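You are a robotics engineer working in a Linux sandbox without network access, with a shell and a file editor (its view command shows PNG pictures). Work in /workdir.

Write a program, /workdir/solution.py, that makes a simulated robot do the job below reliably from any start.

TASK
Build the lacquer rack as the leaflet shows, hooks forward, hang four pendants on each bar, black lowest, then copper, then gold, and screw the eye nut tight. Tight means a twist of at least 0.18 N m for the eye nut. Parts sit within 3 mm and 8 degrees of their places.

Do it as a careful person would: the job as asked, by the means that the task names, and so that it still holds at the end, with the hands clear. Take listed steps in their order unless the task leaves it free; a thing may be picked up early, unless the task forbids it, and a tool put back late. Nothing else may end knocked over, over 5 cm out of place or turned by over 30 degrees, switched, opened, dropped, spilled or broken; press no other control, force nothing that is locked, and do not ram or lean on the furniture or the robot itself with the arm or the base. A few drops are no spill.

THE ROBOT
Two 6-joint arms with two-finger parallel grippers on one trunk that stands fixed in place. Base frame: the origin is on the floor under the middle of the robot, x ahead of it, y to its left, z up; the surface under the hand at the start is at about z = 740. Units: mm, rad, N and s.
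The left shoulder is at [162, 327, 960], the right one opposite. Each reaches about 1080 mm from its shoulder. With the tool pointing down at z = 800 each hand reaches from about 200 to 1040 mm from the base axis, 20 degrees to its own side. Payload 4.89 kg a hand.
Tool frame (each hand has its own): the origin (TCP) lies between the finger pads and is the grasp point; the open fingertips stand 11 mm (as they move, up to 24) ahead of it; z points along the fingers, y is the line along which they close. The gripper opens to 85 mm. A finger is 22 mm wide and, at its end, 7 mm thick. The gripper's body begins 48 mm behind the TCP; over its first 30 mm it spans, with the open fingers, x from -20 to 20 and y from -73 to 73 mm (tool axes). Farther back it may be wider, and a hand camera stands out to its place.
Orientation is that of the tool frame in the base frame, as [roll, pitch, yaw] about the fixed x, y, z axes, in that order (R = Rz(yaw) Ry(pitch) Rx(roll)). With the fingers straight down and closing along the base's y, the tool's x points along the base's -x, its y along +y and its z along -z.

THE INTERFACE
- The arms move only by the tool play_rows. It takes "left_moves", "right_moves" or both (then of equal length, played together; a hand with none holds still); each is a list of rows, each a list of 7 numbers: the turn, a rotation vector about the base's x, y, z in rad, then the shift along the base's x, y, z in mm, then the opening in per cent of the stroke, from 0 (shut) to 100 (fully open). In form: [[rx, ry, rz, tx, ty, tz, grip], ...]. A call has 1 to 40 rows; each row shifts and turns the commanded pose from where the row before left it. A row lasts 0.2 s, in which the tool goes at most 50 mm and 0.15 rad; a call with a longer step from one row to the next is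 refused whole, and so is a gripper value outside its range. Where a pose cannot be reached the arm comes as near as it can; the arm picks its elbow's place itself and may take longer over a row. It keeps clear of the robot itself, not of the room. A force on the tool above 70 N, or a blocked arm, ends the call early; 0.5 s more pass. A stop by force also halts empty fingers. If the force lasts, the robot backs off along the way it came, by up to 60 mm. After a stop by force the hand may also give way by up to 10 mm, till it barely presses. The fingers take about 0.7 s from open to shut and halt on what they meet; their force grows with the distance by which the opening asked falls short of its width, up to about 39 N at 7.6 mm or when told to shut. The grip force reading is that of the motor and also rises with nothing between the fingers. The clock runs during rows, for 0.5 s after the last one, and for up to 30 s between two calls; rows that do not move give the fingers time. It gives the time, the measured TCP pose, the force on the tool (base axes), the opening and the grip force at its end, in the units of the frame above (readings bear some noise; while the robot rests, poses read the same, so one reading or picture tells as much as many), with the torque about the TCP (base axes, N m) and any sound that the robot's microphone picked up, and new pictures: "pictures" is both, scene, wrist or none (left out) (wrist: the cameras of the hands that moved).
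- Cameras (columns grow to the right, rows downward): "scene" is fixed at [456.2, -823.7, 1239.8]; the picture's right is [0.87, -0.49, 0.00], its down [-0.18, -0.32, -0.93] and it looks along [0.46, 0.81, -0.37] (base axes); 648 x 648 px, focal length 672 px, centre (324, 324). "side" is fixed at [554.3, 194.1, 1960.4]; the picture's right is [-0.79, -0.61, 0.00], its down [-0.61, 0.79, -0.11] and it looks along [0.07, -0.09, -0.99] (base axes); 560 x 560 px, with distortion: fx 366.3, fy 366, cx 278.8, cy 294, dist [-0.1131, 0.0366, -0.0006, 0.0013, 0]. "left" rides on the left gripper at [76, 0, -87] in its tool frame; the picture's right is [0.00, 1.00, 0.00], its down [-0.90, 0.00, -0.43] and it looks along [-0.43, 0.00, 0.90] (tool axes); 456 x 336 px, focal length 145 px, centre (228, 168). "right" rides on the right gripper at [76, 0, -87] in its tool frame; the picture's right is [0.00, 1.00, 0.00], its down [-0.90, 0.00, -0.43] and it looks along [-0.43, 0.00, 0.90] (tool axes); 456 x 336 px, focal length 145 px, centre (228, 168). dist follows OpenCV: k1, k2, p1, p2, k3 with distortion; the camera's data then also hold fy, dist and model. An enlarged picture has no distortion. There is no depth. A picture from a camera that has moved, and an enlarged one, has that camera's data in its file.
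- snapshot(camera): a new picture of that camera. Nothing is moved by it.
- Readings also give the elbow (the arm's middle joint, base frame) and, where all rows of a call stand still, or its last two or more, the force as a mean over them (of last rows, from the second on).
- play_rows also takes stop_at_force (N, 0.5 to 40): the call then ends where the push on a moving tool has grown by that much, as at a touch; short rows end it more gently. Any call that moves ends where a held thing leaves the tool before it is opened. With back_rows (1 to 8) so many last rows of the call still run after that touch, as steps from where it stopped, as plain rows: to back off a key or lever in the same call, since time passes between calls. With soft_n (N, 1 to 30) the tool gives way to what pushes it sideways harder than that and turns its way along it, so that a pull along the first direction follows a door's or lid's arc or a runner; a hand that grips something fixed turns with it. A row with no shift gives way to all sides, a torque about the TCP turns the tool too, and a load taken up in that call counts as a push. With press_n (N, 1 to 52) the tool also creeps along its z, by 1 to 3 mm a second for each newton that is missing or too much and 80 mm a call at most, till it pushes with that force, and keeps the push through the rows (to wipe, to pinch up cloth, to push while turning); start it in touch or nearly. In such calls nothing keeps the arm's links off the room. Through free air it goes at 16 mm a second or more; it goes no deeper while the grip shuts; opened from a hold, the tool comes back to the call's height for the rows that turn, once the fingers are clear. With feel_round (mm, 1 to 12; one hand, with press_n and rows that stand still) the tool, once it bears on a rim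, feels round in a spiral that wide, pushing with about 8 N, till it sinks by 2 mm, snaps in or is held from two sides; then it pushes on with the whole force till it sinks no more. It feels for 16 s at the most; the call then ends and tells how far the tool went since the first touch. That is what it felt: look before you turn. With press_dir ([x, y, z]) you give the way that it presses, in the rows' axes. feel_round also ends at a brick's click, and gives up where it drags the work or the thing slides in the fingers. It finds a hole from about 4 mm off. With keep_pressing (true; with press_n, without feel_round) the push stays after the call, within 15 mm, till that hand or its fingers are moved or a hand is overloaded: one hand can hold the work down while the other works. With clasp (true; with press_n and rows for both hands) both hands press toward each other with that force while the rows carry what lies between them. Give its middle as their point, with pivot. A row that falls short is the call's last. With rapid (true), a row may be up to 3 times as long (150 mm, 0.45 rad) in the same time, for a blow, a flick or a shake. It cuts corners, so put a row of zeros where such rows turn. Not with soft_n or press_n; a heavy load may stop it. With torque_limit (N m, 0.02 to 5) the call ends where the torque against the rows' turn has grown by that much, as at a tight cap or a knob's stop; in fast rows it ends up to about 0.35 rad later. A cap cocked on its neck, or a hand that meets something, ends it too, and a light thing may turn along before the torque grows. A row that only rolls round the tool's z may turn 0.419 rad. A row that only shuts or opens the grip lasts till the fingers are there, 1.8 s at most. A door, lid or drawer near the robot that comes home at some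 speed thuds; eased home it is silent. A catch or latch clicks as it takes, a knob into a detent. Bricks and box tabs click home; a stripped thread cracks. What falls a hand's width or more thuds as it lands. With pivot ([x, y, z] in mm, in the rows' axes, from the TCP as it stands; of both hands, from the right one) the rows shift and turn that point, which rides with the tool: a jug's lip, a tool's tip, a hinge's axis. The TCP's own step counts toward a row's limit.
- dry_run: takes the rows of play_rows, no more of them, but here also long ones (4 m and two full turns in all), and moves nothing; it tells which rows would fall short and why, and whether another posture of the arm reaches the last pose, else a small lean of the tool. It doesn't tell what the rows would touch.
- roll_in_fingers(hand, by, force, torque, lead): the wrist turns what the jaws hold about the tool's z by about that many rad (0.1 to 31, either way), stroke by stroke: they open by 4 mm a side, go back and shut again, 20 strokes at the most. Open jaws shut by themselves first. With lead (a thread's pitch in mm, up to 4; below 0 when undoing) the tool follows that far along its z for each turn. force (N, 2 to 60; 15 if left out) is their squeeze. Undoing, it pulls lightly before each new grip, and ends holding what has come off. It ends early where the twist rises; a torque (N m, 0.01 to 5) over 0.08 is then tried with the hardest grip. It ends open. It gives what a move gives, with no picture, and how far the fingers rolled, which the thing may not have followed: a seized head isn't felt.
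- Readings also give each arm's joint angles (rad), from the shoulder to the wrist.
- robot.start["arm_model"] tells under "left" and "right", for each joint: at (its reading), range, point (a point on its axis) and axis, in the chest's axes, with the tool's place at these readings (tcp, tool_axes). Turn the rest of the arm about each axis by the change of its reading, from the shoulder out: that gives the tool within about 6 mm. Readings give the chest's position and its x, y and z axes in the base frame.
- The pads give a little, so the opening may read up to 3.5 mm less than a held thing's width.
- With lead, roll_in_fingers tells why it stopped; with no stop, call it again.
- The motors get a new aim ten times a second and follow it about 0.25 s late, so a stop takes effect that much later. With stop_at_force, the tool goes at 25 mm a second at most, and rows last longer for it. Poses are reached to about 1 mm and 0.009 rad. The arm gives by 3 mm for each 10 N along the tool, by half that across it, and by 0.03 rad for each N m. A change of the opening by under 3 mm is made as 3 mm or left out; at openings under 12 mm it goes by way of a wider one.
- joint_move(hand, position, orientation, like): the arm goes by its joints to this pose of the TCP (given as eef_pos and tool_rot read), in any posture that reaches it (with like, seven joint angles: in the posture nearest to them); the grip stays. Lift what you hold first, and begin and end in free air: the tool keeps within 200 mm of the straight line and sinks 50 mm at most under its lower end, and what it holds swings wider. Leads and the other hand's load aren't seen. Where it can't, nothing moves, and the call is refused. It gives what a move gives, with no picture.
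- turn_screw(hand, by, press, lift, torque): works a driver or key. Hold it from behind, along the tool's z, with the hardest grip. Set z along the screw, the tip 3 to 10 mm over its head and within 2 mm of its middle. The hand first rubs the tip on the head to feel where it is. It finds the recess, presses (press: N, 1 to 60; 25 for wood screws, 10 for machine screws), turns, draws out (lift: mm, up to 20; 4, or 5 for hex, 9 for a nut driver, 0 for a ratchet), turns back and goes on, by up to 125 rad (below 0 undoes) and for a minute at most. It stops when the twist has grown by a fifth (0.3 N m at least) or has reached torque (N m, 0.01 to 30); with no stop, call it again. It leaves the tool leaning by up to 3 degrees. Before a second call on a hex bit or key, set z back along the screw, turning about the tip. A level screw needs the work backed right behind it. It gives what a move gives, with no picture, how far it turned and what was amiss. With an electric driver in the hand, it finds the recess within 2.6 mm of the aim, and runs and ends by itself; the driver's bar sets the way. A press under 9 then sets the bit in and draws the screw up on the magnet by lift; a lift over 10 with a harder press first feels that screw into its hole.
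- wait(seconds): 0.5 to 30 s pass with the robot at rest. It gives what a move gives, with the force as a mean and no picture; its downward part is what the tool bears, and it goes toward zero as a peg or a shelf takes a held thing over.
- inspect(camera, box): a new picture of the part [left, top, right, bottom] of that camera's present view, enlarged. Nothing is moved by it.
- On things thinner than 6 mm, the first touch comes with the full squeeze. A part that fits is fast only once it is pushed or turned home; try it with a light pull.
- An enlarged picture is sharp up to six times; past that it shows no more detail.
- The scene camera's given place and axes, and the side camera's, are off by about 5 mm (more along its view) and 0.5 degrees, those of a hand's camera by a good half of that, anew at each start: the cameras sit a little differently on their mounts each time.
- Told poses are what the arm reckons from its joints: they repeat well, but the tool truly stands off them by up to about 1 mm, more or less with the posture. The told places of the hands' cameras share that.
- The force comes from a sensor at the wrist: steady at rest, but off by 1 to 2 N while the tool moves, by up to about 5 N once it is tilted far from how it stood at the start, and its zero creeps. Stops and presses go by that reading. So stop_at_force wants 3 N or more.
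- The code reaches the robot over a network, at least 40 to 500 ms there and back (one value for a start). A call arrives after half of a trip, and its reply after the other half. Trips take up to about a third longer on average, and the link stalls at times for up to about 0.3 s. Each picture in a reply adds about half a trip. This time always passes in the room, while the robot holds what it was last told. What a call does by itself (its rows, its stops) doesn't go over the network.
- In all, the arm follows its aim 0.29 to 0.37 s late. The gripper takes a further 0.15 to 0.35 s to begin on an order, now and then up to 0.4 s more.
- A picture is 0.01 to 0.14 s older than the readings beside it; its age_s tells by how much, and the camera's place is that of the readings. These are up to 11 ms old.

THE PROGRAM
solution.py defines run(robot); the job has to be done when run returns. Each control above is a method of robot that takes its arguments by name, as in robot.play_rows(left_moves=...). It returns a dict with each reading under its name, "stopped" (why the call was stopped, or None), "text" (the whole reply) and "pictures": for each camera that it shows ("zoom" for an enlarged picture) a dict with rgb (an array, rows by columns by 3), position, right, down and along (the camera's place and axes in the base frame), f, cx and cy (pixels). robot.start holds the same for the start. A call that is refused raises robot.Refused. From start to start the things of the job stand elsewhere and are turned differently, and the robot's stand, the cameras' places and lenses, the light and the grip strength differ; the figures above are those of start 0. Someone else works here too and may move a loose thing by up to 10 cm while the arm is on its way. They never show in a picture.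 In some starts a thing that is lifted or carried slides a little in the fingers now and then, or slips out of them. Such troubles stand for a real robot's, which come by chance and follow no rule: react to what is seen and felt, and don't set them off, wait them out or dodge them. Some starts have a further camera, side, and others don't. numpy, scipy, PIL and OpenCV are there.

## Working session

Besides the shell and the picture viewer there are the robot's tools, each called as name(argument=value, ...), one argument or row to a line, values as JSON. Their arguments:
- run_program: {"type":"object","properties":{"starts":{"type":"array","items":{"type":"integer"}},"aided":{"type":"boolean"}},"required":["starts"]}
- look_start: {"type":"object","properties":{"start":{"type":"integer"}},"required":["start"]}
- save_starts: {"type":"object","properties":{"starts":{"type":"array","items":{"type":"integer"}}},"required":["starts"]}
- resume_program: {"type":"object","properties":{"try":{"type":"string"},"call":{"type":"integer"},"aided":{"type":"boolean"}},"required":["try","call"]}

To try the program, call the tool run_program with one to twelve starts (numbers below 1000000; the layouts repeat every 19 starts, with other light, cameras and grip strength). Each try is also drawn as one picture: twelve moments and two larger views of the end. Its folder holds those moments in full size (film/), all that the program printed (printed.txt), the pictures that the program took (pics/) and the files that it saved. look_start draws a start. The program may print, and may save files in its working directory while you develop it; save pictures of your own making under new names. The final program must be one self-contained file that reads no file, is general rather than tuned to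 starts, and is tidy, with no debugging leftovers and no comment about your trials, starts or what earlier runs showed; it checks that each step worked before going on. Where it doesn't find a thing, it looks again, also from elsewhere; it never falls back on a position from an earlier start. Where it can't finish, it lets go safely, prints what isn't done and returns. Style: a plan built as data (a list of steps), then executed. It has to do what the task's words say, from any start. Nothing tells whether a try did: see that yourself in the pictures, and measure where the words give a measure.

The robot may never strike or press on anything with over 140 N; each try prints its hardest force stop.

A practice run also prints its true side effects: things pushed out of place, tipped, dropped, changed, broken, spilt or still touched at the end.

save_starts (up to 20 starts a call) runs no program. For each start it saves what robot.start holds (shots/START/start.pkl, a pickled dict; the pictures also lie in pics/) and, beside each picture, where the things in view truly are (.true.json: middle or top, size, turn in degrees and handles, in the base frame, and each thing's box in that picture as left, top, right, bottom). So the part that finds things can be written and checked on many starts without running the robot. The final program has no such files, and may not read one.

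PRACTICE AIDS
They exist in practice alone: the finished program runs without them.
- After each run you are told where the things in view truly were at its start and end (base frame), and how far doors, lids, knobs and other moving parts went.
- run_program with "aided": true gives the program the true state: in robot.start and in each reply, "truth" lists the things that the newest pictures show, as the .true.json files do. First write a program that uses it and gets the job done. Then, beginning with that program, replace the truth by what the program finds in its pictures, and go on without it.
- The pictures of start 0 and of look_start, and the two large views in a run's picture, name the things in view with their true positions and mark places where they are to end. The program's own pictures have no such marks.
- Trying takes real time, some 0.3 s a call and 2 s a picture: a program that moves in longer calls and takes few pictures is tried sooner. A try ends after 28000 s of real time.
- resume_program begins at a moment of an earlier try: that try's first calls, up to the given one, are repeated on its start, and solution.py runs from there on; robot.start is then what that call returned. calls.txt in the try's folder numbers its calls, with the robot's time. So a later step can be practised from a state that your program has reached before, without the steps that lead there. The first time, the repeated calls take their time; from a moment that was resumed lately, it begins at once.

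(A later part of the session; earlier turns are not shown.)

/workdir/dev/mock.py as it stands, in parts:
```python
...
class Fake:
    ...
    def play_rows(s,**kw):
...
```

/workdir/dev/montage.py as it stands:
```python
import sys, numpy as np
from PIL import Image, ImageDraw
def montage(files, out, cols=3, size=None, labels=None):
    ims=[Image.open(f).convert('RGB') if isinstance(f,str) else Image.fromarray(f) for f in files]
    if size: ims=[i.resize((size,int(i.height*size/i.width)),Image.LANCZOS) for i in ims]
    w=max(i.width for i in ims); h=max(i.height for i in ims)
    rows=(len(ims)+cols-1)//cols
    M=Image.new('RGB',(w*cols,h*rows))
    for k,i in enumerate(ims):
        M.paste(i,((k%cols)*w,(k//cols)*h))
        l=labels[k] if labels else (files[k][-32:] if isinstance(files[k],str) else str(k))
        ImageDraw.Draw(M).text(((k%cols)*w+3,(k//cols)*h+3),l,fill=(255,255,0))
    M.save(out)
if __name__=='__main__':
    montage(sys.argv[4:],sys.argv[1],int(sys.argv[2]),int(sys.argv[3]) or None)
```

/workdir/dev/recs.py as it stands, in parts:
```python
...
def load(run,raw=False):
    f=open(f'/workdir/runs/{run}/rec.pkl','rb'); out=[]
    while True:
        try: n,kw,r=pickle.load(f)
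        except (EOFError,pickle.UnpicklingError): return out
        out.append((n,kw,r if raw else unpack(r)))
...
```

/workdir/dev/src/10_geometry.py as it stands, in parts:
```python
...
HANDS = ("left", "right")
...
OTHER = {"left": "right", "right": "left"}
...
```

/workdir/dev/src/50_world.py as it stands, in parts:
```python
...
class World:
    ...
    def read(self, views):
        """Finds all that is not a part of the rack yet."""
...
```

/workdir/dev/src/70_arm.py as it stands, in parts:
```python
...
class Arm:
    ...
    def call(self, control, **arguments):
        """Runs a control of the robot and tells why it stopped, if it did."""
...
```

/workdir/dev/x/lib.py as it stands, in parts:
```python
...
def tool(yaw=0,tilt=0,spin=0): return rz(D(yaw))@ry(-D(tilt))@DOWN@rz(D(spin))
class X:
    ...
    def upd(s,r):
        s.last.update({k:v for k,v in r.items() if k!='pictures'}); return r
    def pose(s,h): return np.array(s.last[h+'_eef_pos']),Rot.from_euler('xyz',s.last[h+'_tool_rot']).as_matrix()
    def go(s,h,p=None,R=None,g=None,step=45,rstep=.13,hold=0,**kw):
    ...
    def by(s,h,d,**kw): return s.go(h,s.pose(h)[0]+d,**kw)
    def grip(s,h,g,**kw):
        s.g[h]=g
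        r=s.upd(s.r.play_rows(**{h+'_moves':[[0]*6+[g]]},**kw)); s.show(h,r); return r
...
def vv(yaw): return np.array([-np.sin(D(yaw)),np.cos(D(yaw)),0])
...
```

```bash
cd /workdir && cut -c1-190 runs/014_start5/trace.txt | awk 'NR<=75 || NR>=165'
```

```text
[1 2s]    play l 5 {} (500.1,410.1,1049.7) F (1.4,0.3,-0.5) gap 85.0 
[6 8s]    play l 7 {} (509.5,159.5,1049.9) F (-0.3,0.6,-0.2) gap 85.0 
[9 12s]    play l 6 {} (730.5,160.7,1049.5) F (0.0,0.4,-0.2) gap 85.0 
[12 16s]    play l 7 {} (719.1,429.5,1050.7) F (0.4,-0.5,0.0) gap 85.0 
[15 23s]    play l 21 {} (879.3,430.2,1080.6) F (-1.4,-0.4,0.3) gap 85.0 
[18 27s]    play l 7 {} (859.9,169.5,1080.1) F (0.2,0.9,0.1) gap 85.0 
[21 31s]    play l 7 {} (880.7,430.5,1079.9) F (-0.2,-0.8,0.3) gap 85.0 
[22 36s]    play l 21 {} (500.5,410.1,1049.5) F (1.1,0.0,0.1) gap 85.0 
[22 36s] survey [('foot', '(780,30,740)'), ('bar', '(936,30,740)'), ('bar', '(571,81,740)'), ('bar', '(872,30,740)'), ('sleeve', '(699,-102,740)'), ('sleeve', '(794,331,740)'), ('sleeve', '(
[22 36s] PICK bar (571,81,740) left w22 lean0>0 s12 -> (560,330,740)
[24 54s]   fit see_resting bar m0.96 e0.95 n236 d (1.4,-1.0,0.0) (0.0,0.0,-0.1) at (572.2,79.9,740.0) -144.3
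[25 59s]    play l 8 {'stop_': 10} (572.3,79.4,767.5) F (0.4,0.7,0.3) gap 36.3 
[26 61s]    play l 1 {} (572.1,79.4,767.3) F (-0.4,1.3,0.5) gap 21.8 
[28 67s]    play l 2 {'stop_': 5} (559.9,330.3,773.5) F (0.7,-0.3,-0.2) gap 21.8 stopped in row 2 (left hand): the force on the tool changed by as much as was asked; the c
[28 67s] TROUBLE something is under the bar
[29 69s]    play l 1 {} (559.9,330.3,773.5) F (0.4,0.1,0.1) gap 36.7 
[31 75s]    play l 3 {} (455.6,445.2,1060.7) F (0.5,0.4,0.0) gap 85.0 
[34 79s]    play l 7 {} (464.6,195.3,1059.9) F (0.5,1.5,-0.2) gap 85.0 
[37 82s]    play l 6 {} (685.5,195.0,1060.3) F (-0.1,-0.2,0.0) gap 85.0 
[40 87s]    play l 8 {} (674.6,465.3,1059.8) F (-0.1,0.4,-0.3) gap 85.0 
[43 94s]    play l 21 {} (835.0,464.5,1090.1) F (-0.4,0.0,0.2) gap 85.0 
[46 98s]    play l 7 {} (814.6,205.4,1089.6) F (-0.7,0.8,0.0) gap 85.0 
[49 102s]    play l 7 {} (880.2,430.6,1079.9) F (0.3,-0.1,-0.2) gap 85.0 
[50 107s]    play l 21 {} (500.9,409.7,1050.5) F (0.5,0.9,0.0) gap 85.0 
[50 107s] survey [('foot', '(780,30,740)'), ('bar', '(936,30,740)'), ('bar', '(558,330,740)'), ('bar', '(873,30,740)'), ('sleeve', '(795,331,740)'), ('sleeve', '(699,-103,740)'), ('sleeve', 
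[50 107s] PICK foot (780,30,740) left w8 lean0>0 s19 -> (520,30,740)
[52 125s]   fit see_resting foot m0.98 e0.91 n213 d (-0.3,0.6,0.0) (0.0,0.0,-0.1) at (780.1,30.4,740.0) 179.9
[53 130s]    play l 8 {'stop_': 10} (779.8,30.6,940.7) F (0.4,0.7,0.4) gap 36.3 
[54 132s]    play l 1 {} (780.0,30.6,941.0) F (0.9,0.8,0.7) gap 8.2 
[57 142s]    play l 1 {} (521.6,30.0,941.2) F (0.6,0.6,0.3) gap 35.5 
[65 155s]   fit measure_rack foot m0.97 e0.91 n407 d (2.5,-0.2,0.0) (0.0,0.0,-0.1) at (522.5,29.8,740.0) 179.9
[65 155s]   fit measure_rack post m0.35 e0.00 n286 d (-0.3,0.3,0.0) (0.0,0.0,0.0) at (522.2,30.0,740.0) 179.9
[65 155s] PICK bar (936,30,740) left w5 lean35>0 s7 -> (560,-300,740)
[68 165s]   fit see_resting bar m0.84 e0.67 n241 d (2.0,-0.1,0.0) (0.0,0.0,-0.2) at (938.5,29.6,740.0) 179.9
[69 170s]    play l 8 {'stop_': 10} (906.8,67.2,769.4) F (0.0,-0.3,0.6) gap 20.7 
[70 172s]    play l 1 {} (906.8,67.1,769.4) F (0.0,-0.7,0.2) gap 4.7 
[72 180s]    play l 2 {'stop_': 5} (528.0,-262.2,769.6) F (-0.5,0.3,-0.6) gap 4.7 
[74 184s]    play l 1 {} (527.9,-262.2,769.7) F (-0.1,-0.1,0.1) gap 20.7 
[76 186s]   fit see_resting bar m0.84 e0.57 n240 d (0.5,-1.5,0.0) (0.0,0.0,-0.6) at (560.5,-301.5,740.0) 179.5
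[76 186s] PICK sleeve (699,-103,740) right w26 lean40>-105 s16 -> (522,30,756)
[79 200s]   fit see_resting sleeve m0.80 e0.00 n220 d (0.6,-0.7,0.0) (0.0,0.0,0.0) at (699.4,-103.4,740.0) -105.0
[80 205s]    play r 8 {'stop_': 10} (701.2,-95.1,786.7) F (0.9,0.9,1.8) gap 42.5 
[81 206s]    play r 1 {} (701.1,-95.3,786.4) F (0.8,0.2,2.8) gap 26.1 
[83 215s]   fit see_held sleeve m0.71 e0.00 n136 d (-0.0,0.1,0.1) (-1.0,-0.0,0.0) at (521.2,31.5,986.5) 90.2
[84 215s]   fit see_post post m0.58 e0.00 n128 d (0.4,-0.0,-0.8) (0.0,0.0,0.0) at (522.6,30.0,739.2) 179.9
[86 229s]    play r 22 {'stop_': 15} (522.7,21.1,802.0) F (-0.5,3.4,4.9) gap 26.1 
[87 232s]    play r 1 {} (522.7,21.0,802.0) F (-0.2,-1.9,-1.4) gap 41.7 
[89 233s]   fit check_seated sleeve m0.78 e0.00 n207 d (0.4,0.4,-0.8) (-0.0,-0.1,0.0) at (522.6,30.4,755.2) 89.9
[89 233s] PICK bar (560,-302,740) right w22 lean40>89 s11 -> (522,30,810)
[91 237s]   fit see_resting bar m0.93 e0.74 n218 d (-5.1,4.0,0.0) (0.0,0.0,0.0) at (555.3,-297.6,740.0) 179.5
[92 242s]    play r 8 {'stop_': 10} (556.2,-309.4,768.8) F (-0.2,-1.7,-1.8) gap 37.4 
[93 244s]    play r 1 {} (556.2,-309.3,768.8) F (0.3,-1.7,-1.9) gap 21.8 
[95 249s]   fit see_held bar m0.97 e0.70 n146 d (-0.0,-0.1,-0.2) (0.0,-0.0,-0.0) at (545.6,30.2,987.6) 179.7
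[96 249s]   fit see_post post m0.36 e0.00 n109 d (0.0,0.0,0.2) (0.0,0.0,0.0) at (522.3,30.0,740.2) 179.9
[98 261s]    play r 17 {'stop_': 15} (522.1,20.1,838.5) F (1.5,3.5,3.8) gap 21.8 
[99 263s]    play r 1 {} (522.1,20.0,838.5) F (1.4,-1.6,-1.4) gap 38.2 
[101 265s]   fit check_seated bar m0.89 e0.82 n154 d (0.1,1.3,0.2) (-0.3,0.0,-0.2) at (522.3,31.3,810.2) 179.6
[101 265s] PICK black pendant (655,235,770) left w50 lean15>0 s3 -> (503,68,800)
[104 273s]   fit see_resting pendant m0.68 e0.00 n205 d (-0.5,-0.0,0.1) (0.4,-3.8,-0.0) at (654.0,234.7,770.1) -179.9
[105 278s]    play l 8 {'stop_': 10} (642.3,235.1,783.9) F (0.5,0.2,0.0) gap 60.1 
[106 281s]    play l 1 {} (642.3,235.0,784.0) F (0.6,0.5,2.4) gap 49.5 
[108 285s]   fit see_held pendant m0.57 e0.00 n295 d (0.2,-0.0,0.3) (0.1,0.5,0.0) at (447.9,68.6,817.0) 179.8
[109 285s]   fit hang bar m0.56 e0.39 n86 d (-0.0,-0.6,0.0) (1.2,-0.0,0.2) at (522.3,30.7,810.2) 179.8
[110 290s]    play l 14 {'stop_': 8} (491.1,68.8,815.2) F (-0.6,-1.2,1.5) gap 49.5 
[111 292s]    play l 1 {} (491.8,69.6,814.5) F (-0.2,0.4,0.5) gap 60.5 
[113 294s]   fit check_seated pendant m0.63 e0.00 n283 d (-0.6,-0.7,-0.8) (0.2,-3.2,-0.9) at (502.0,68.2,800.0) 179.0
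[113 294s] PICK black pendant (763,235,770) left w50 lean15>0 s9 -> (503,144,800)
[115 299s]   fit see_resting pendant m0.71 e0.00 n205 d (-0.3,0.2,0.1) (0.1,-3.8,0.0) at (762.2,235.0,770.1) -179.9
[116 304s]    play l 8 {'stop_': 10} (750.5,234.8,784.2) F (0.0,0.0,1.3) gap 60.5 
[117 307s]    play l 1 {} (750.5,234.9,784.3) F (0.5,0.0,3.6) gap 49.5 
[119 311s]   fit see_held pendant m0.55 e0.00 n294 d (0.0,-0.0,0.3) (0.4,-0.3,-0.0) at (448.6,144.3,817.0) 179.7
[120 311s]   fit hang bar m0.93 e0.39 n49 d (-0.0,-0.7,-0.0) (0.9,-0.0,1.0) at (522.3,30.0,810.2) -179.2
[121 317s]    play l 14 {'stop_': 8} (489.9,143.9,818.1) F (0.3,0.9,0.6) gap 49.5 
[122 318s]    play l 1 {} (489.9,144.0,817.9) F (-0.1,0.1,1.0) gap 60.5 
[124 320s]   fit check_seated pendant m0.55 e0.00 n292 d (-0.2,-1.4,-4.3) (-0.9,-0.6,-0.7) at (500.7,142.5,799.6) 179.2
[242 618s]   fit check_seated bar m0.87 e0.81 n224 d (0.1,-1.3,0.6) (0.4,-0.0,-0.1) at (522.4,28.7,950.6) 179.8
[242 618s] PICK gold pendant (691,235,770) left w50 lean15>0 s2 -> (503,68,940)
[244 623s]   fit see_resting pendant m0.66 e0.00 n212 d (0.4,0.2,0.2) (-0.0,0.1,0.0) at (690.9,234.9,770.2) -179.9
[245 628s]    play l 8 {'stop_': 10} (680.4,235.0,785.2) F (0.4,0.1,0.3) gap 60.5 
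[246 631s]    play l 1 {} (680.3,235.0,785.3) F (0.1,0.0,0.6) gap 49.5 
[248 636s]   fit see_held pendant m0.59 e0.00 n295 d (-0.3,0.0,0.4) (0.7,0.9,0.0) at (447.6,68.8,956.5) 179.9
[249 636s]   fit hang bar m0.72 e0.67 n92 d (0.0,0.3,0.0) (0.0,0.0,-0.3) at (522.4,29.0,950.6) 179.5
[250 642s]    play l 14 {'stop_': 8} (491.9,67.9,954.8) F (0.4,0.6,-0.4) gap 49.5 
[251 643s]    play l 1 {} (491.9,67.9,954.8) F (0.8,0.8,0.0) gap 60.5 
[253 645s]   fit check_seated pendant m0.63 e0.00 n285 d (-1.6,0.8,-0.4) (-0.0,0.5,0.1) at (501.3,68.0,940.5) -180.0
[253 645s] PICK gold pendant (799,235,770) left w50 lean15>0 s10 -> (503,144,940)
[255 650s]   fit see_resting pendant m0.67 e0.00 n211 d (0.3,-0.0,0.2) (0.0,0.1,0.0) at (798.8,234.8,770.2) -179.9
[256 655s]    play l 8 {'stop_': 10} (789.1,235.1,785.2) F (0.3,0.1,0.6) gap 60.5 
[257 658s]    play l 1 {} (789.1,235.1,784.8) F (-0.2,0.1,0.5) gap 49.5 
[259 663s]   fit see_held pendant m0.59 e0.00 n295 d (-0.8,-0.0,0.7) (0.7,0.7,-0.0) at (446.8,143.9,957.6) 179.9
[260 663s]   fit hang bar m0.74 e0.71 n49 d (-0.0,-0.2,-0.0) (0.4,-0.0,0.6) at (522.4,28.8,950.6) -179.9
[261 668s]    play l 14 {'stop_': 8} (492.1,143.6,956.0) F (0.2,0.0,0.1) gap 49.5 
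[262 670s]    play l 1 {} (492.0,143.6,956.0) F (-0.2,0.5,0.3) gap 60.5 
[264 672s]   fit check_seated pendant m0.57 e0.00 n294 d (-2.3,-0.8,-5.8) (-1.5,0.5,-0.5) at (500.1,142.1,936.4) 179.4
[264 672s] TROUBLE the gold pendant isn't seen in its place
[266 678s]    play l 2 {} (480.2,385.3,1074.9) F (1.2,0.7,-0.5) gap 85.0 
[269 682s]    play l 7 {} (489.5,134.6,1074.7) F (0.4,0.8,-0.8) gap 85.0 
[272 686s]    play l 6 {} (710.6,135.5,1075.3) F (0.0,1.1,-0.1) gap 85.0 
[275 690s]    play l 8 {} (699.7,404.9,1075.3) F (0.7,0.8,0.0) gap 85.0 
[278 697s]    play l 21 {} (859.6,404.4,1105.3) F (-0.2,0.7,-0.1) gap 85.0 
[281 702s]    play l 7 {} (839.9,145.6,1104.9) F (0.2,0.4,-0.1) gap 85.0 
[284 706s]    play l 8 {} (880.1,430.0,1079.7) F (-0.1,-0.2,-0.2) gap 85.0 
[285 712s]    play l 21 {} (499.7,410.1,1049.6) F (0.8,0.8,0.4) gap 85.0 
[285 712s] survey [('nut', '(816,-254,756)')] ['gold pendant']
[285 712s] PICK gold pendant (727,-175,770) right w50 lean15>0 s9 -> (503,144,940)
[287 724s]   fit see_resting pendant m0.69 e0.00 n212 d (0.4,-0.2,0.2) (-0.2,0.2,-0.0) at (726.9,-175.1,770.2) -179.9
[288 730s]    play r 8 {'stop_': 10} (716.9,-174.3,784.6) F (-0.7,-0.4,-0.1) gap 60.5 
[289 732s]    play r 1 {} (716.8,-174.2,784.6) F (-0.5,-0.6,0.0) gap 49.5 
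[290 736s]    play r 21 {} (492.7,40.6,1031.2) F (-1.0,-0.5,-0.4) gap 2.3 stopped in row 16 (right hand): the held thing left the tool; the commanded pose is now th
[290 736s] TROUBLE the right hand didn't get there: stopped in row 16 (right hand): the held thing left the tool; the commanded pose is now the measured one
[291 739s]    play r 1 {} (492.7,40.6,1031.1) F (-0.6,-0.2,-0.5) gap 60.1 
[293 745s]    play l 2 {} (499.8,409.8,1049.8) F (0.9,1.0,0.1) gap 85.0 
[296 749s]    play l 7 {} (510.0,160.1,1050.3) F (0.7,1.3,0.1) gap 85.0 
[299 753s]    play l 6 {} (730.0,160.8,1049.4) F (0.7,0.5,-0.2) gap 85.0 
[302 757s]    play l 7 {} (720.0,430.1,1050.3) F (0.4,0.5,0.1) gap 85.0 
[305 764s]    play l 21 {} (879.7,430.4,1079.9) F (0.2,-0.2,-0.3) gap 85.0 
[308 768s]    play l 7 {} (860.2,169.5,1079.9) F (0.4,0.8,-0.4) gap 85.0 
[311 772s]    play l 7 {} (879.7,430.2,1080.3) F (1.2,-0.2,0.4) gap 85.0 
[312 777s]    play l 21 {} (499.5,409.8,1050.3) F (1.5,0.5,0.3) gap 85.0 
[312 777s] survey [('nut', '(816,-255,756)')] ['gold pendant']
[312 777s] PICK gold pendant (835,-175,770) right w50 lean15>-0 s8 -> (503,144,940)
[314 791s]   fit see_resting pendant m0.66 e0.00 n211 d (-0.1,0.1,0.2) (-0.3,0.5,0.0) at (834.7,-175.1,770.2) 179.9
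[315 796s]    play r 8 {'stop_': 10} (824.8,-174.5,784.4) F (-1.0,0.0,-1.2) gap 60.1 
[316 799s]    play r 1 {} (824.8,-174.5,784.7) F (-1.3,0.0,-0.5) gap 49.5 
[318 805s]   fit see_held pendant m0.34 e0.00 n286 d (-2.7,0.0,-4.1) (-0.4,3.4,0.0) at (444.9,143.9,953.0) 179.9
[319 805s]   fit hang bar m0.83 e0.22 n47 d (-0.0,0.9,0.0) (-2.3,-0.0,0.1) at (522.4,29.8,950.6) -179.8
[320 810s]    play r 14 {'stop_': 8} (491.8,141.7,953.4) F (-1.2,-5.3,4.6) gap 48.8 
[321 813s]    play r 1 {} (491.3,141.7,953.1) F (-1.1,-0.5,0.2) gap 60.5 
[323 815s]   fit check_seated pendant m0.59 e0.00 n295 d (-3.3,-1.1,-2.8) (-2.3,2.0,-0.2) at (498.8,142.3,934.9) 179.6
[323 815s] TROUBLE no loose pendant is in sight
```

View /workdir/runs/014_start5/film.png

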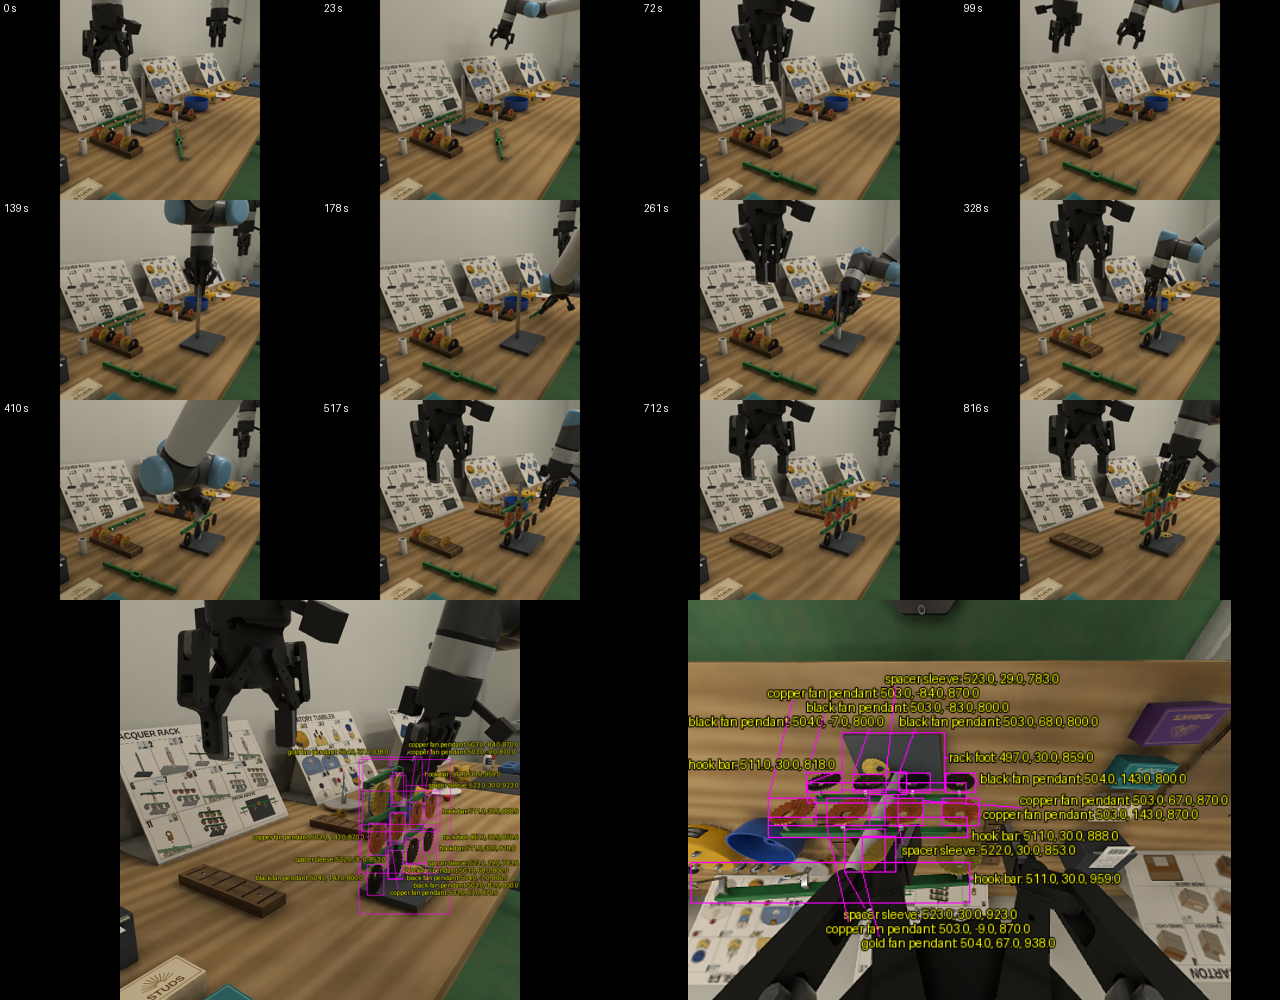

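```bash
cd /workdir && grep -v "play l [0-9]* {} .*gap 85.0" runs/014_start6/trace.txt | cut -c1-170; cat > dev/call.py <<'E'
"""python3 dev/call.py RUN N...: shows calls"""
exec(open('/workdir/dev/common.py').read())
L=[c for c in recs.load(sys.argv[1],raw=True) if not isinstance(c[2],str)]
for n in map(int,sys.argv[2:]):
    name,kw,r=L[n]; print('--',n,name,{k:v for k,v in kw.items() if 'moves' not in k})
    for h in HANDS:
        if h+'_moves' in kw:
            for k,g in itertools.groupby(np.round(kw[h+'_moves'],2).tolist(),key=lambda r:tuple(np.round(r[3:6]))): g=list(g); print('   ',h,len(g),'x',g[0])
    hs=[h for h in HANDS if h+'_moves' in kw or kw.get('hand')==h]
    print('   ',[l for l in r['text'].split('\n') if l and not l.startswith(('chest',*[OTHER[h] for h in hs if len(hs)==1])) and 'elbow' not in l and 'joint' not in l and '_rot' not in l])
E
python3 dev/call.py 014_start5 290
```

```text
[1 2s]    play l 8 {} (499.6,410.1,1050.5) F (0.3,-0.2,0.1) gap 85.2 
[6 6s]    play l 7 {} (510.0,159.8,1049.5) F (-0.6,0.1,0.7) gap 85.2 
[9 8s]    play l 6 {} (729.9,160.0,1050.2) F (-0.1,0.5,-0.3) gap 85.2 
[12 11s]    play l 8 {} (720.0,430.4,1050.2) F (0.0,-0.8,0.7) gap 85.2 
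[15 16s]    play l 21 {} (880.6,430.0,1079.8) F (-0.2,0.4,0.2) gap 85.2 
[18 19s]    play l 7 {} (859.5,170.7,1080.6) F (0.6,0.4,0.4) gap 85.2 
[21 22s]    play l 7 {} (880.2,429.7,1079.8) F (0.1,0.2,0.1) gap 85.2 
[22 26s]    play l 21 {} (500.3,409.5,1049.1) F (0.0,-0.2,0.6) gap 85.2 
[22 26s] survey [('foot', '(764,156,740)'), ('bar', '(633,94,740)'), ('bar', '(985,80,740)'), ('bar', '(922,76,740)'), ('sleeve', '(661,348,740)'), ('sleeve', '(827,430,7
[22 26s] PICK bar (633,94,740) left w22 lean0>0 s12 -> (650,240,740)
[24 41s]   fit see_resting bar m0.95 e0.94 n235 d (-0.6,-1.2,0.0) (0.0,0.0,0.1) at (632.1,92.7,740.0) 169.6
[25 45s]    play l 8 {'stop_': 10} (632.8,93.4,767.7) F (-0.1,0.0,0.8) gap 36.4 
[26 46s]    play l 1 {} (632.7,93.3,767.9) F (-0.2,-0.2,0.3) gap 22.0 
[27 49s]    play l 8 {} (649.7,239.3,787.1) F (0.3,-0.9,-0.1) gap 0.0 stopped in row 8 (left hand): the held thing left the tool; the commanded pose is now the 
[27 49s] TROUBLE the left hand didn't get there: stopped in row 8 (left hand): the held thing left the tool; the commanded pose is now the measured one
[28 50s]    play l 1 {} (649.7,239.1,787.2) F (0.3,-0.9,0.4) gap 36.0 
[30 56s]    play l 3 {} (455.2,445.0,1060.6) F (0.3,-0.7,0.0) gap 85.2 
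[33 58s]    play l 7 {} (465.0,195.0,1059.6) F (0.1,0.3,0.5) gap 85.2 
[36 61s]    play l 6 {} (685.3,195.5,1060.3) F (-0.2,0.1,0.3) gap 85.2 
[39 64s]    play l 8 {} (674.9,464.7,1060.3) F (0.3,-0.3,0.0) gap 85.2 
[42 69s]    play l 21 {} (834.9,465.1,1090.1) F (0.5,0.5,0.0) gap 85.2 
[45 72s]    play l 7 {} (814.7,204.0,1090.4) F (0.5,0.5,0.0) gap 85.2 
[48 74s]    play l 7 {} (880.7,430.8,1079.6) F (0.6,0.3,0.4) gap 85.2 
[49 79s]    play l 21 {} (500.3,410.8,1050.2) F (0.7,0.2,0.2) gap 85.2 
[49 79s] survey [('foot', '(764,156,740)'), ('bar', '(641,149,740)'), ('bar', '(985,80,740)'), ('bar', '(922,76,740)'), ('sleeve', '(828,429,740)'), ('sleeve', '(661,348,
[49 79s] PICK foot (764,156,740) left w8 lean0>0 s20 -> (540,80,740)
[51 94s]   fit see_resting foot m0.98 e0.56 n213 d (-0.6,0.6,0.0) (0.0,0.0,0.1) at (763.3,157.1,740.0) -24.0
[52 98s]    play l 8 {'stop_': 10} (763.8,157.7,940.8) F (0.3,0.4,0.6) gap 36.8 
[53 100s]    play l 1 {} (764.0,157.6,940.8) F (1.0,-0.1,1.0) gap 8.0 
[54 103s]    play l 40 {} (754.3,154.2,1052.6) F (0.7,-0.4,0.1) gap 0.0 stopped in row 10 (left hand): the held thing left the tool; the commanded pose is now the
[54 103s] TROUBLE the left hand didn't get there: stopped in row 10 (left hand): the held thing left the tool; the commanded pose is now the measured one
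[55 104s]    play l 1 {} (754.0,153.9,1052.6) F (0.6,0.1,0.6) gap 36.0 
[57 109s]    play l 2 {} (480.0,385.9,1074.8) F (0.4,-0.3,-0.3) gap 84.8 
[60 112s]    play l 7 {} (490.3,134.4,1074.8) F (0.3,0.5,0.0) gap 84.8 
[63 114s]    play l 6 {} (709.5,135.1,1075.1) F (-0.1,-0.2,-0.1) gap 84.8 
[66 117s]    play l 8 {} (699.7,405.8,1075.5) F (-0.4,-0.8,-0.6) gap 84.8 
[69 122s]    play l 21 {} (860.8,405.2,1104.9) F (0.1,0.5,-0.3) gap 84.8 
[72 125s]    play l 7 {} (838.8,144.5,1105.3) F (0.9,0.5,0.1) gap 84.8 
[75 128s]    play l 8 {} (880.3,430.8,1080.0) F (0.4,0.5,-0.2) gap 84.8 
[76 133s]    play l 21 {} (500.1,410.5,1049.8) F (0.2,0.2,0.4) gap 84.8 
[76 133s] survey [('foot', '(738,167,740)'), ('bar', '(640,149,740)'), ('bar', '(923,77,740)'), ('bar', '(986,80,740)'), ('sleeve', '(661,348,740)'), ('sleeve', '(828,430
[76 133s] PICK foot (738,167,740) left w8 lean0>0 s20 -> (540,80,740)
[78 146s]   fit see_resting foot m0.97 e0.63 n214 d (-0.3,0.5,0.0) (0.0,0.0,-0.0) at (738.0,167.5,740.0) -23.4
[79 150s]    play l 8 {'stop_': 10} (738.0,167.7,940.9) F (-0.2,-0.1,0.6) gap 35.6 
[80 152s]    play l 1 {} (738.2,167.6,940.9) F (1.3,-1.0,0.5) gap 8.0 
[81 154s]    play l 40 {} (736.9,167.7,1055.9) F (0.1,-0.1,0.1) gap 0.0 stopped in row 9 (left hand): the held thing left the tool; the commanded pose is now the 
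[81 154s] TROUBLE the left hand didn't get there: stopped in row 9 (left hand): the held thing left the tool; the commanded pose is now the measured one
[82 156s]    play l 1 {} (736.6,167.5,1055.8) F (-0.2,0.0,-0.1) gap 36.0 
[84 162s]    play l 2 {} (500.3,409.3,1050.0) F (-0.1,-0.2,-0.4) gap 85.2 
[87 164s]    play l 7 {} (509.2,160.4,1050.2) F (-0.1,-0.1,-0.4) gap 85.2 
[90 166s]    play l 6 {} (731.0,160.0,1049.2) F (0.0,0.0,-0.3) gap 85.2 
[93 169s]    play l 8 {} (718.9,429.5,1050.7) F (0.2,-0.7,0.1) gap 85.2 
[96 175s]    play l 21 {} (881.2,429.9,1080.4) F (0.1,0.5,-0.3) gap 85.2 
[99 177s]    play l 7 {} (860.2,170.3,1079.7) F (0.0,0.3,-0.2) gap 85.2 
[102 180s]    play l 7 {} (880.4,430.0,1079.9) F (-0.1,0.1,-0.2) gap 85.2 
[103 185s]    play l 21 {} (500.8,410.3,1050.1) F (0.4,-0.6,-0.3) gap 85.2 
[103 185s] survey [('bar', '(640,149,740)'), ('bar', '(922,76,740)'), ('bar', '(986,80,740)'), ('sleeve', '(662,348,740)'), ('sleeve', '(828,430,740)'), ('sleeve', '(1019
-- 290 play_rows {}
    right 2 x [0.0, -0.0, -0.0, 0.0, 0.0, 27.5, 0.0]
    right 1 x [0.0, 0.0, 0.0, 0.0, 0.0, 0.0, 0.0]
    right 7 x [0.0, -0.0, -0.0, -19.54, 7.74, 32.91, 0.0]
    right 1 x [0.0, 0.0, 0.0, 0.0, 0.0, 0.0, 0.0]
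    right 7 x [0.0, -0.0, -0.0, -20.37, 37.74, -9.07, 0.0]
    right 1 x [0.0, 0.0, 0.0, 0.0, 0.0, 0.0, 0.0]
    right 1 x [0.0, 0.0, 0.0, 0.0, 0.0, -35.0, 0.0]
    right 1 x [0.0, 0.0, 0.0, 0.0, 0.0, 0.0, 0.0]
    ['time: 736.5', 'right_eef_pos: [492.7, 40.6, 1031.2]', 'right_contact_force: [-1.0, -0.5, -0.4]', 'right_ft_torque: [0.06, -0.21, 0.0]', 'right_finger_gap: 2.3', 'right_gripper_force: 2.4', 'heard: thud', 'stopped in row 16 (right hand): the held thing left the tool; the commanded pose is now the measured one']
```

```bash
cd /workdir && python3 dev/call.py 014_start6 26 27 53 54 80 81 | cut -c1-330; for s in 5 11 17; do grep -A6 "PICK foot" runs/014_start$s/trace.txt | cut -c1-150; done; python3 - <<'E'
exec(open('/workdir/dev/common.py').read())
for s in (5,6,11,17):
    L=[c for c in recs.load(f'014_start{s}',raw=True) if not isinstance(c[2],str)]
    print(s,[(i,round(r[h+'_finger_gap']),r[h+'_gripper_force']) for i,(n,kw,r) in enumerate(L) for h in HANDS if h+'_moves' in kw and len(kw[h+'_moves'])==1 and kw[h+'_moves'][0][6]==0][:9])
    print('  heard',[(i,l) for i,(n,kw,r) in enumerate(L) for l in r.get('text','').split('\n') if l.startswith('heard')])
E
```

```text
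-- 26 play_rows {}
    left 1 x [0.0, 0.0, 0.0, 0.0, 0.0, 0.0, 0.0]
    ['time: 46.5', 'left_eef_pos: [632.7, 93.3, 767.9]', 'left_contact_force: [-0.2, -0.2, 0.3]', 'left_mean force: [-0.14, -0.15, 0.51]', 'left_ft_torque: [0.05, -0.03, 0.01]', 'left_finger_gap: 22.0', 'left_gripper_force: 21.7']
-- 27 play_rows {}
    left 1 x [0.0, 0.0, -0.0, 0.0, 0.0, 20.0, 0.0]
    left 1 x [0.0, 0.0, 0.0, 0.0, 0.0, 0.0, 0.0]
    left 5 x [-0.0, 0.0, 0.11, 3.46, 29.34, -0.09, 0.0]
    left 1 x [0.0, 0.0, 0.0, 0.0, 0.0, 0.0, 0.0]
    ['time: 48.9', 'left_eef_pos: [649.7, 239.3, 787.1]', 'left_contact_force: [0.3, -0.9, -0.1]', 'left_ft_torque: [0.11, 0.04, 0.0]', 'left_finger_gap: 0.0', 'left_gripper_force: 18.0', 'stopped in row 8 (left hand): the held thing left the tool; the commanded pose is now the measured one']
-- 53 play_rows {}
    left 1 x [0.0, 0.0, 0.0, 0.0, 0.0, 0.0, 0.0]
    ['time: 99.9', 'left_eef_pos: [764.0, 157.6, 940.8]', 'left_contact_force: [1.0, -0.1, 1.0]', 'left_mean force: [0.73, -0.01, 0.66]', 'left_ft_torque: [0.01, 0.03, 0.03]', 'left_finger_gap: 8.0', 'left_gripper_force: 21.7']
-- 54 play_rows {}
    left 2 x [0.0, 0.0, -0.0, 0.0, 0.0, 17.5, 0.0]
    left 1 x [0.0, 0.0, 0.0, 0.0, 0.0, 0.0, 0.0]
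    left 4 x [0.0, 0.0, -0.0, 0.0, 0.0, 20.0, 0.0]
    left 1 x [0.0, 0.0, 0.0, 0.0, 0.0, 0.0, 0.0]
    left 32 x [0.0, -0.0, -0.06, -5.09, -1.76, -1.82, 0.0]
    ['time: 102.8', 'left_eef_pos: [754.3, 154.2, 1052.6]', 'left_contact_force: [0.7, -0.4, 0.1]', 'left_ft_torque: [0.06, 0.08, -0.01]', 'left_finger_gap: 0.0', 'left_gripper_force: 18.2', 'stopped in row 10 (left hand): the held thing left the tool; the commanded pose is now the measured one']
-- 80 play_rows {}
    left 1 x [0.0, 0.0, 0.0, 0.0, 0.0, 0.0, 0.0]
    ['time: 151.6', 'left_eef_pos: [738.2, 167.6, 940.9]', 'left_contact_force: [1.3, -1.0, 0.5]', 'left_mean force: [0.6, -0.62, 0.59]', 'left_ft_torque: [0.0, -0.04, 0.06]', 'left_finger_gap: 8.0', 'left_gripper_force: 21.4']
-- 81 play_rows {}
    left 2 x [0.0, -0.0, -0.0, 0.0, 0.0, 17.5, 0.0]
    left 1 x [0.0, 0.0, 0.0, 0.0, 0.0, 0.0, 0.0]
    left 4 x [0.0, -0.0, -0.0, 0.0, 0.0, 20.0, 0.0]
    left 1 x [0.0, 0.0, 0.0, 0.0, 0.0, 0.0, 0.0]
    left 32 x [-0.0, 0.0, -0.06, -4.5, -1.99, -1.82, 0.0]
    ['time: 154.1', 'left_eef_pos: [736.9, 167.7, 1055.9]', 'left_contact_force: [0.1, -0.1, 0.1]', 'left_ft_torque: [0.03, 0.03, 0.0]', 'left_finger_gap: 0.0', 'left_gripper_force: 18.2', 'stopped in row 9 (left hand): the held thing left the tool; the commanded pose is now the measured one']
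[50 107s] PICK foot (780,30,740) left w8 lean0>0 s19 -> (520,30,740)
[52 125s]   fit see_resting foot m0.98 e0.91 n213 d (-0.3,0.6,0.0) (0.0,0.0,-0.1) at (780.1,30.4,740.0) 179.9
[53 130s]    play l 8 {'stop_': 10} (779.8,30.6,940.7) F (0.4,0.7,0.4) gap 36.3 
[54 132s]    play l 1 {} (780.0,30.6,941.0) F (0.9,0.8,0.7) gap 8.2 
[57 142s]    play l 1 {} (521.6,30.0,941.2) F (0.6,0.6,0.3) gap 35.5 
[65 155s]   fit measure_rack foot m0.97 e0.91 n407 d (2.5,-0.2,0.0) (0.0,0.0,-0.1) at (522.5,29.8,740.0) 179.9
[65 155s]   fit measure_rack post m0.35 e0.00 n286 d (-0.3,0.3,0.0) (0.0,0.0,0.0) at (522.2,30.0,740.0) 179.9
[32 60s] PICK foot (778,-56,740) right w8 lean0>0 s19 -> (540,-21,740)
[34 64s]   fit see_resting foot m0.98 e0.74 n213 d (-0.2,0.6,0.0) (0.0,0.0,0.1) at (777.5,-55.2,740.0) -175.7
[35 69s]    play r 8 {'stop_': 10} (777.6,-55.0,940.9) F (-0.1,-0.3,0.4) gap 36.4 
[36 70s]    play r 1 {} (777.8,-55.0,941.0) F (0.5,-0.3,1.0) gap 8.0 
[39 80s]    play r 1 {} (541.9,-21.0,941.5) F (-0.2,-0.2,0.4) gap 35.6 
[47 94s]   fit measure_rack foot m0.97 e0.89 n397 d (2.6,-1.1,0.0) (0.0,0.0,-0.0) at (542.6,-21.9,740.0) 180.0
[47 94s]   fit measure_rack post m0.36 e0.00 n288 d (-0.9,-0.1,0.0) (0.0,0.0,0.0) at (541.7,-21.9,740.0) 180.0
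[32 52s] PICK foot (808,74,740) left w8 lean0>0 s19 -> (540,80,740)
[34 55s]   fit see_resting foot m0.96 e0.79 n214 d (-0.6,-0.0,0.0) (0.0,0.0,-0.1) at (806.9,73.5,740.0) -176.5
[35 59s]    play l 8 {'stop_': 10} (806.4,73.6,940.2) F (-0.1,0.2,0.3) gap 35.5 
[36 60s]    play l 1 {} (807.0,73.6,940.3) F (1.3,0.1,0.3) gap 8.1 
[39 69s]    play l 1 {} (541.0,80.4,941.1) F (0.1,0.2,0.5) gap 35.5 
[47 79s]   fit measure_rack foot m0.96 e0.89 n402 d (1.2,0.2,0.0) (0.0,0.0,-0.1) at (541.2,80.1,740.0) 179.9
[47 79s]   fit measure_rack post m0.33 e0.00 n285 d (-0.4,-0.1,0.0) (0.0,0.0,0.0) at (540.8,80.0,740.0) 179.9
5 [(26, 22, 42.0), (54, 8, 42.3), (70, 5, 39.7), (81, 26, 41.8), (93, 22, 41.7), (106, 50, 41.6), (117, 50, 41.5), (129, 50, 41.5), (140, 50, 41.3)]
  heard [(290, 'heard: thud')]
6 [(26, 22, 21.7), (53, 8, 21.7), (80, 8, 21.4)]
  heard []
11 [(26, 22, 41.8), (36, 8, 42.6), (52, 5, 39.5), (63, 26, 41.7), (75, 22, 42.0), (87, 50, 41.6), (98, 50, 41.9), (110, 50, 41.8), (121, 50, 41.9)]
  heard []
17 [(26, 22, 29.3), (36, 8, 28.2), (52, 5, 26.9), (62, 26, 28.7), (74, 22, 29.1), (86, 50, 28.7), (97, 50, 28.6), (109, 50, 28.7), (120, 50, 28.1)]
  heard []
```

View /workdir/runs/014_start6/film.png

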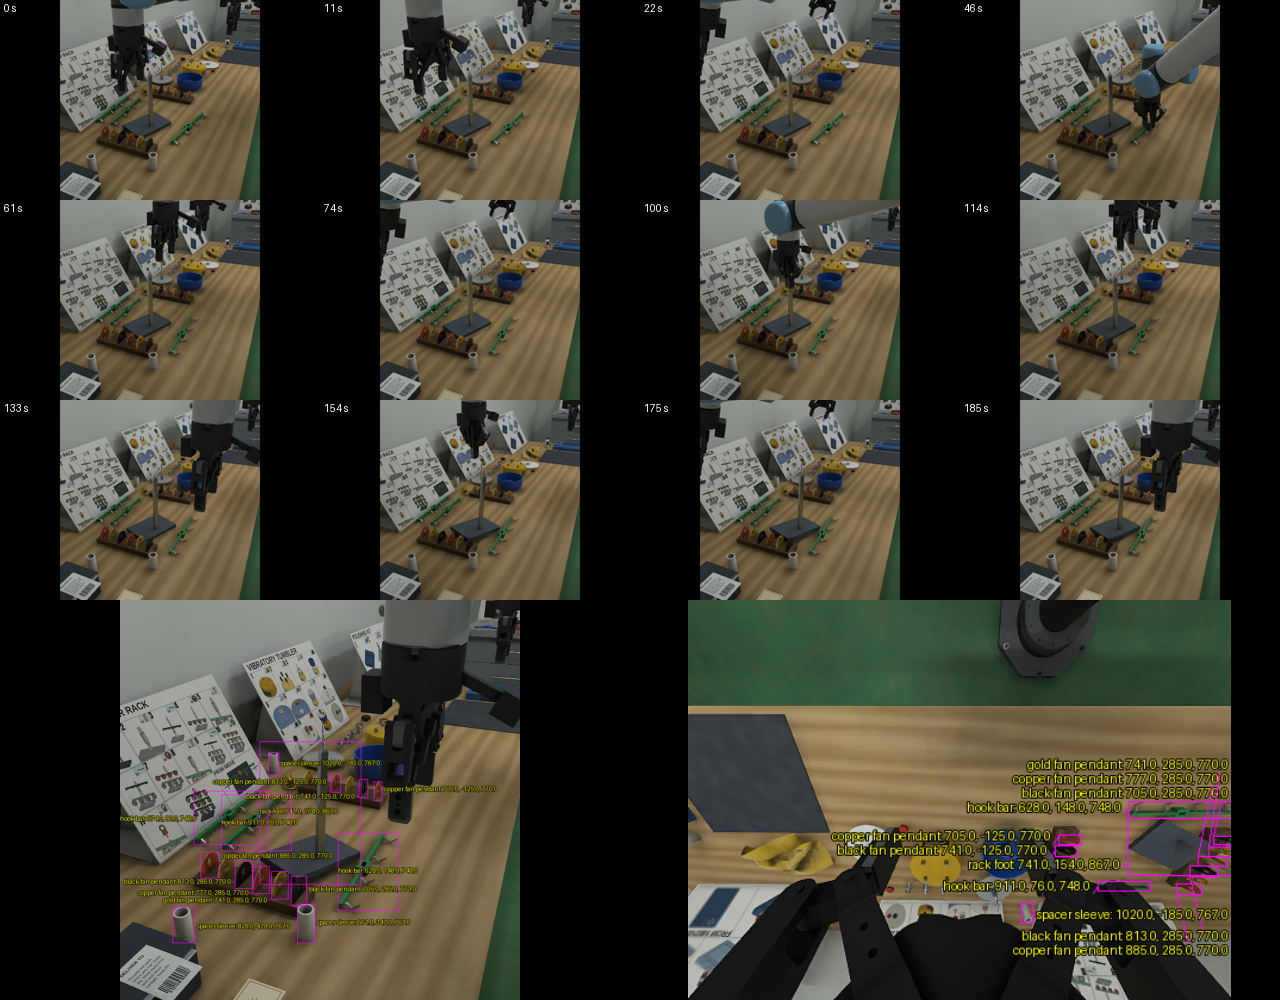

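```bash
cd /workdir && cat > dev/x/e7.py <<'E'
def run(robot):
    x=X(robot); h='left'; x.g[h]=0
    def st(tag):
        L=x.last; print(tag,np.round(np.array(L[h+'_eef_pos'])-p0,1).tolist(),L.get(h+'_mean force',L[h+'_contact_force']),L[h+'_ft_torque'],L[h+'_finger_gap'],sep='')
    def step(d,w=(0,0,0),n=1,**kw): return x.upd(robot.play_rows(left_moves=[[*map(float,w),*map(float,d),x.g[h]]]*n+[[0]*6+[x.g[h]]]*2,**kw))
    def foot():
        r=step((0,0,0),pictures='scene'); t=[t for t in r['truth'] if 'foot' in t['name']][0]; print('  foot',t['centre'],t['yaw'],t['tilt'])
    p0,R0=x.pose(h)
    for i in range(7): step((0,0,2.5)); st('up')
    foot()
    x.go(h,p0,R0,step=4,hold=1); x.grip(h,42); x.go(h,p0,R0,hold=1); foot(); x.grip(h,0)
    for i in range(3): step((0,-2,0),n=2); st('dragY')
    foot()
    x.grip(h,42); x.grip(h,0)
    for i in range(3): step((0,0,0),(0,0,-.04),n=2); st('yaw')
    foot()
    x.grip(h,42); r=step((0,0,0),pictures='scene'); t=[t for t in r['truth'] if 'foot' in t['name']][0]
    c=np.array(t['centre'])+25*vv(t['yaw']); p0=np.array([c[0],c[1],941.]); R=tool(t['yaw']-90)
    x.by(h,[0,0,70]); x.go(h,p0+[0,0,70],R,hold=1); x.go(h,p0,R,hold=1); x.grip(h,0)
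    for i in range(9): step((0,0,2.5)); st('up16')
    foot()
E
cat dev/x/lib.py dev/x/e7.py > solution.py
```

```text
(no output)
```

resume_program(
  try="014_start6",
  call=53,
  aided=true,
)

```text
start 6: the program ran to its end; ended at 161 s after 39 calls; force stops 0; side effects: rack foot is still touched; picture: runs/015_start6/film.png
truly, at the start (base frame, mm): rack foot middle [786.0, 146.0, 859.0], turned 66.0 degrees; spacer sleeve middle [828.0, 429.0, 767.0], turned -118.0 degrees; hook bar middle [621.0, 96.0, 748.0], turned -100.0 degrees; black fan pendant middle [705.0, 285.0, 770.0], turned -90.0 degrees; black fan pendant middle [741.0, -125.0, 770.0], turned -90.0 degrees; black fan pendant middle [813.0, 285.0, 770.0], turned -90.0 degrees; black fan pendant middle [849.0, -125.0, 770.0], turned -90.0 degrees; spacer sleeve middle [661.0, 347.0, 767.0], turned 22.0 degrees; hook bar middle [911.0, 76.0, 748.0], turned -88.0 degrees; copper fan pendant middle [705.0, -125.0, 770.0], turned -90.0 degrees; copper fan pendant middle [777.0, 285.0, 770.0], turned -90.0 degrees; copper fan pendant middle [813.0, -125.0, 770.0], turned -90.0 degrees; copper fan pendant middle [885.0, 285.0, 770.0], turned -90.0 degrees; spacer sleeve middle [1020.0, -185.0, 767.0], turned 138.0 degrees; hook bar middle [974.0, 80.0, 748.0], turned -90.0 degrees; gold fan pendant middle [741.0, 285.0, 770.0], turned -90.0 degrees
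truly, at the end (base frame, mm): rack foot middle [794.0, 142.0, 860.0], turned 54.0 degrees; spacer sleeve middle [828.0, 429.0, 767.0], turned -118.0 degrees; hook bar middle [628.0, 148.0, 748.0], turned -89.0 degrees; black fan pendant middle [705.0, 285.0, 770.0], turned -90.0 degrees; black fan pendant middle [741.0, -125.0, 770.0], turned -90.0 degrees; black fan pendant middle [813.0, 285.0, 770.0], turned -90.0 degrees; black fan pendant middle [849.0, -125.0, 770.0], turned -90.0 degrees; spacer sleeve middle [661.0, 347.0, 767.0], turned 22.0 degrees; hook bar middle [911.0, 76.0, 748.0], turned -88.0 degrees; copper fan pendant middle [705.0, -125.0, 770.0], turned -90.0 degrees; copper fan pendant middle [777.0, 285.0, 770.0], turned -90.0 degrees; copper fan pendant middle [813.0, -125.0, 770.0], turned -90.0 degrees; copper fan pendant middle [885.0, 285.0, 770.0], turned -90.0 degrees; spacer sleeve middle [1020.0, -185.0, 767.0], turned 138.0 degrees; hook bar middle [974.0, 80.0, 748.0], turned -90.0 degrees; gold fan pendant middle [741.0, 285.0, 770.0], turned -90.0 degrees
up[0.0, 0.0, 0.0][0.65, -0.13, -3.62][-0.04, 0.03, 0.01]8.0
up[0.1, -0.1, 0.1][0.16, -0.26, -11.78][0.02, 0.03, 0.04]8.0
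up[0.8, -0.4, 1.0][1.36, -0.52, -16.97][-0.01, 0.0, -0.01]8.0
up[0.2, -0.3, 4.1][0.2, -0.16, -18.67][0.15, 0.28, -0.03]8.0
up[0.1, 0.2, 6.3][-0.68, 0.47, -18.28][0.27, 0.35, -0.03]8.0
up[-0.6, 0.0, 8.0][-0.05, -0.03, -20.21][0.17, 0.39, -0.02]8.0
up[-0.2, -0.2, 11.4][-0.19, -0.09, -20.16][0.08, 0.27, -0.05]8.0
  foot [784.0, 147.0, 860.0] 66.0 1
  foot [782.0, 148.0, 859.0] 66.0 0
dragY[-0.9, -0.2, -3.8][-5.7, 11.37, 3.94][0.27, 0.56, -0.08]8.0
dragY[-0.9, -2.5, -2.8][-6.15, 14.45, 5.79][0.54, 0.62, -0.09]8.0
dragY[-0.7, -6.2, -1.2][-6.3, 16.06, 8.61][0.53, 0.57, -0.04]8.4
  foot [784.0, 143.0, 863.0] 66.0 3
yaw[0.2, -6.5, -1.3][-3.79, 15.73, 8.59][0.45, 0.27, 0.14]8.0
yaw[1.7, -7.2, -1.8][0.2, 13.47, 6.96][0.31, -0.05, 0.34]8.0
yaw[1.2, -7.7, -1.8][-0.26, 13.78, 7.61][0.5, 0.22, 0.34]9.2
  foot [791.0, 142.0, 862.0] 58.0 2
up16[-0.2, 0.7, 0.2][0.45, -0.54, -4.4][0.11, -0.01, -0.03]16.0
up16[-0.1, 0.7, 0.3][0.09, -0.97, -12.85][0.1, 0.06, 0.02]16.0
up16[-0.1, 0.7, 2.3][-0.47, -0.88, -14.83][0.02, 0.01, 0.0]16.0
up16[0.1, 0.9, 5.3][-0.01, -0.48, -15.73][0.04, 0.04, -0.02]16.0
up16[-0.2, 0.7, 7.5][0.59, 0.94, -15.44][0.01, -0.03, 0.0]16.0
up16[0.4, 0.4, 10.3][-0.13, -0.24, -15.68][0.04, -0.01, 0.01]16.0
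up16[0.3, 0.4, 12.7][0.09, 0.3, -15.87][0.04, -0.01, 0.03]16.0
up16[0.4, 0.6, 15.0][-0.14, -0.71, -15.06][0.13, -0.01, -0.02]16.0
up16[0.3, 0.6, 17.2][-0.12, -0.91, -15.81][0.04, 0.02, 0.01]16.0
  foot [794.0, 142.0, 860.0] 54.0 1
```

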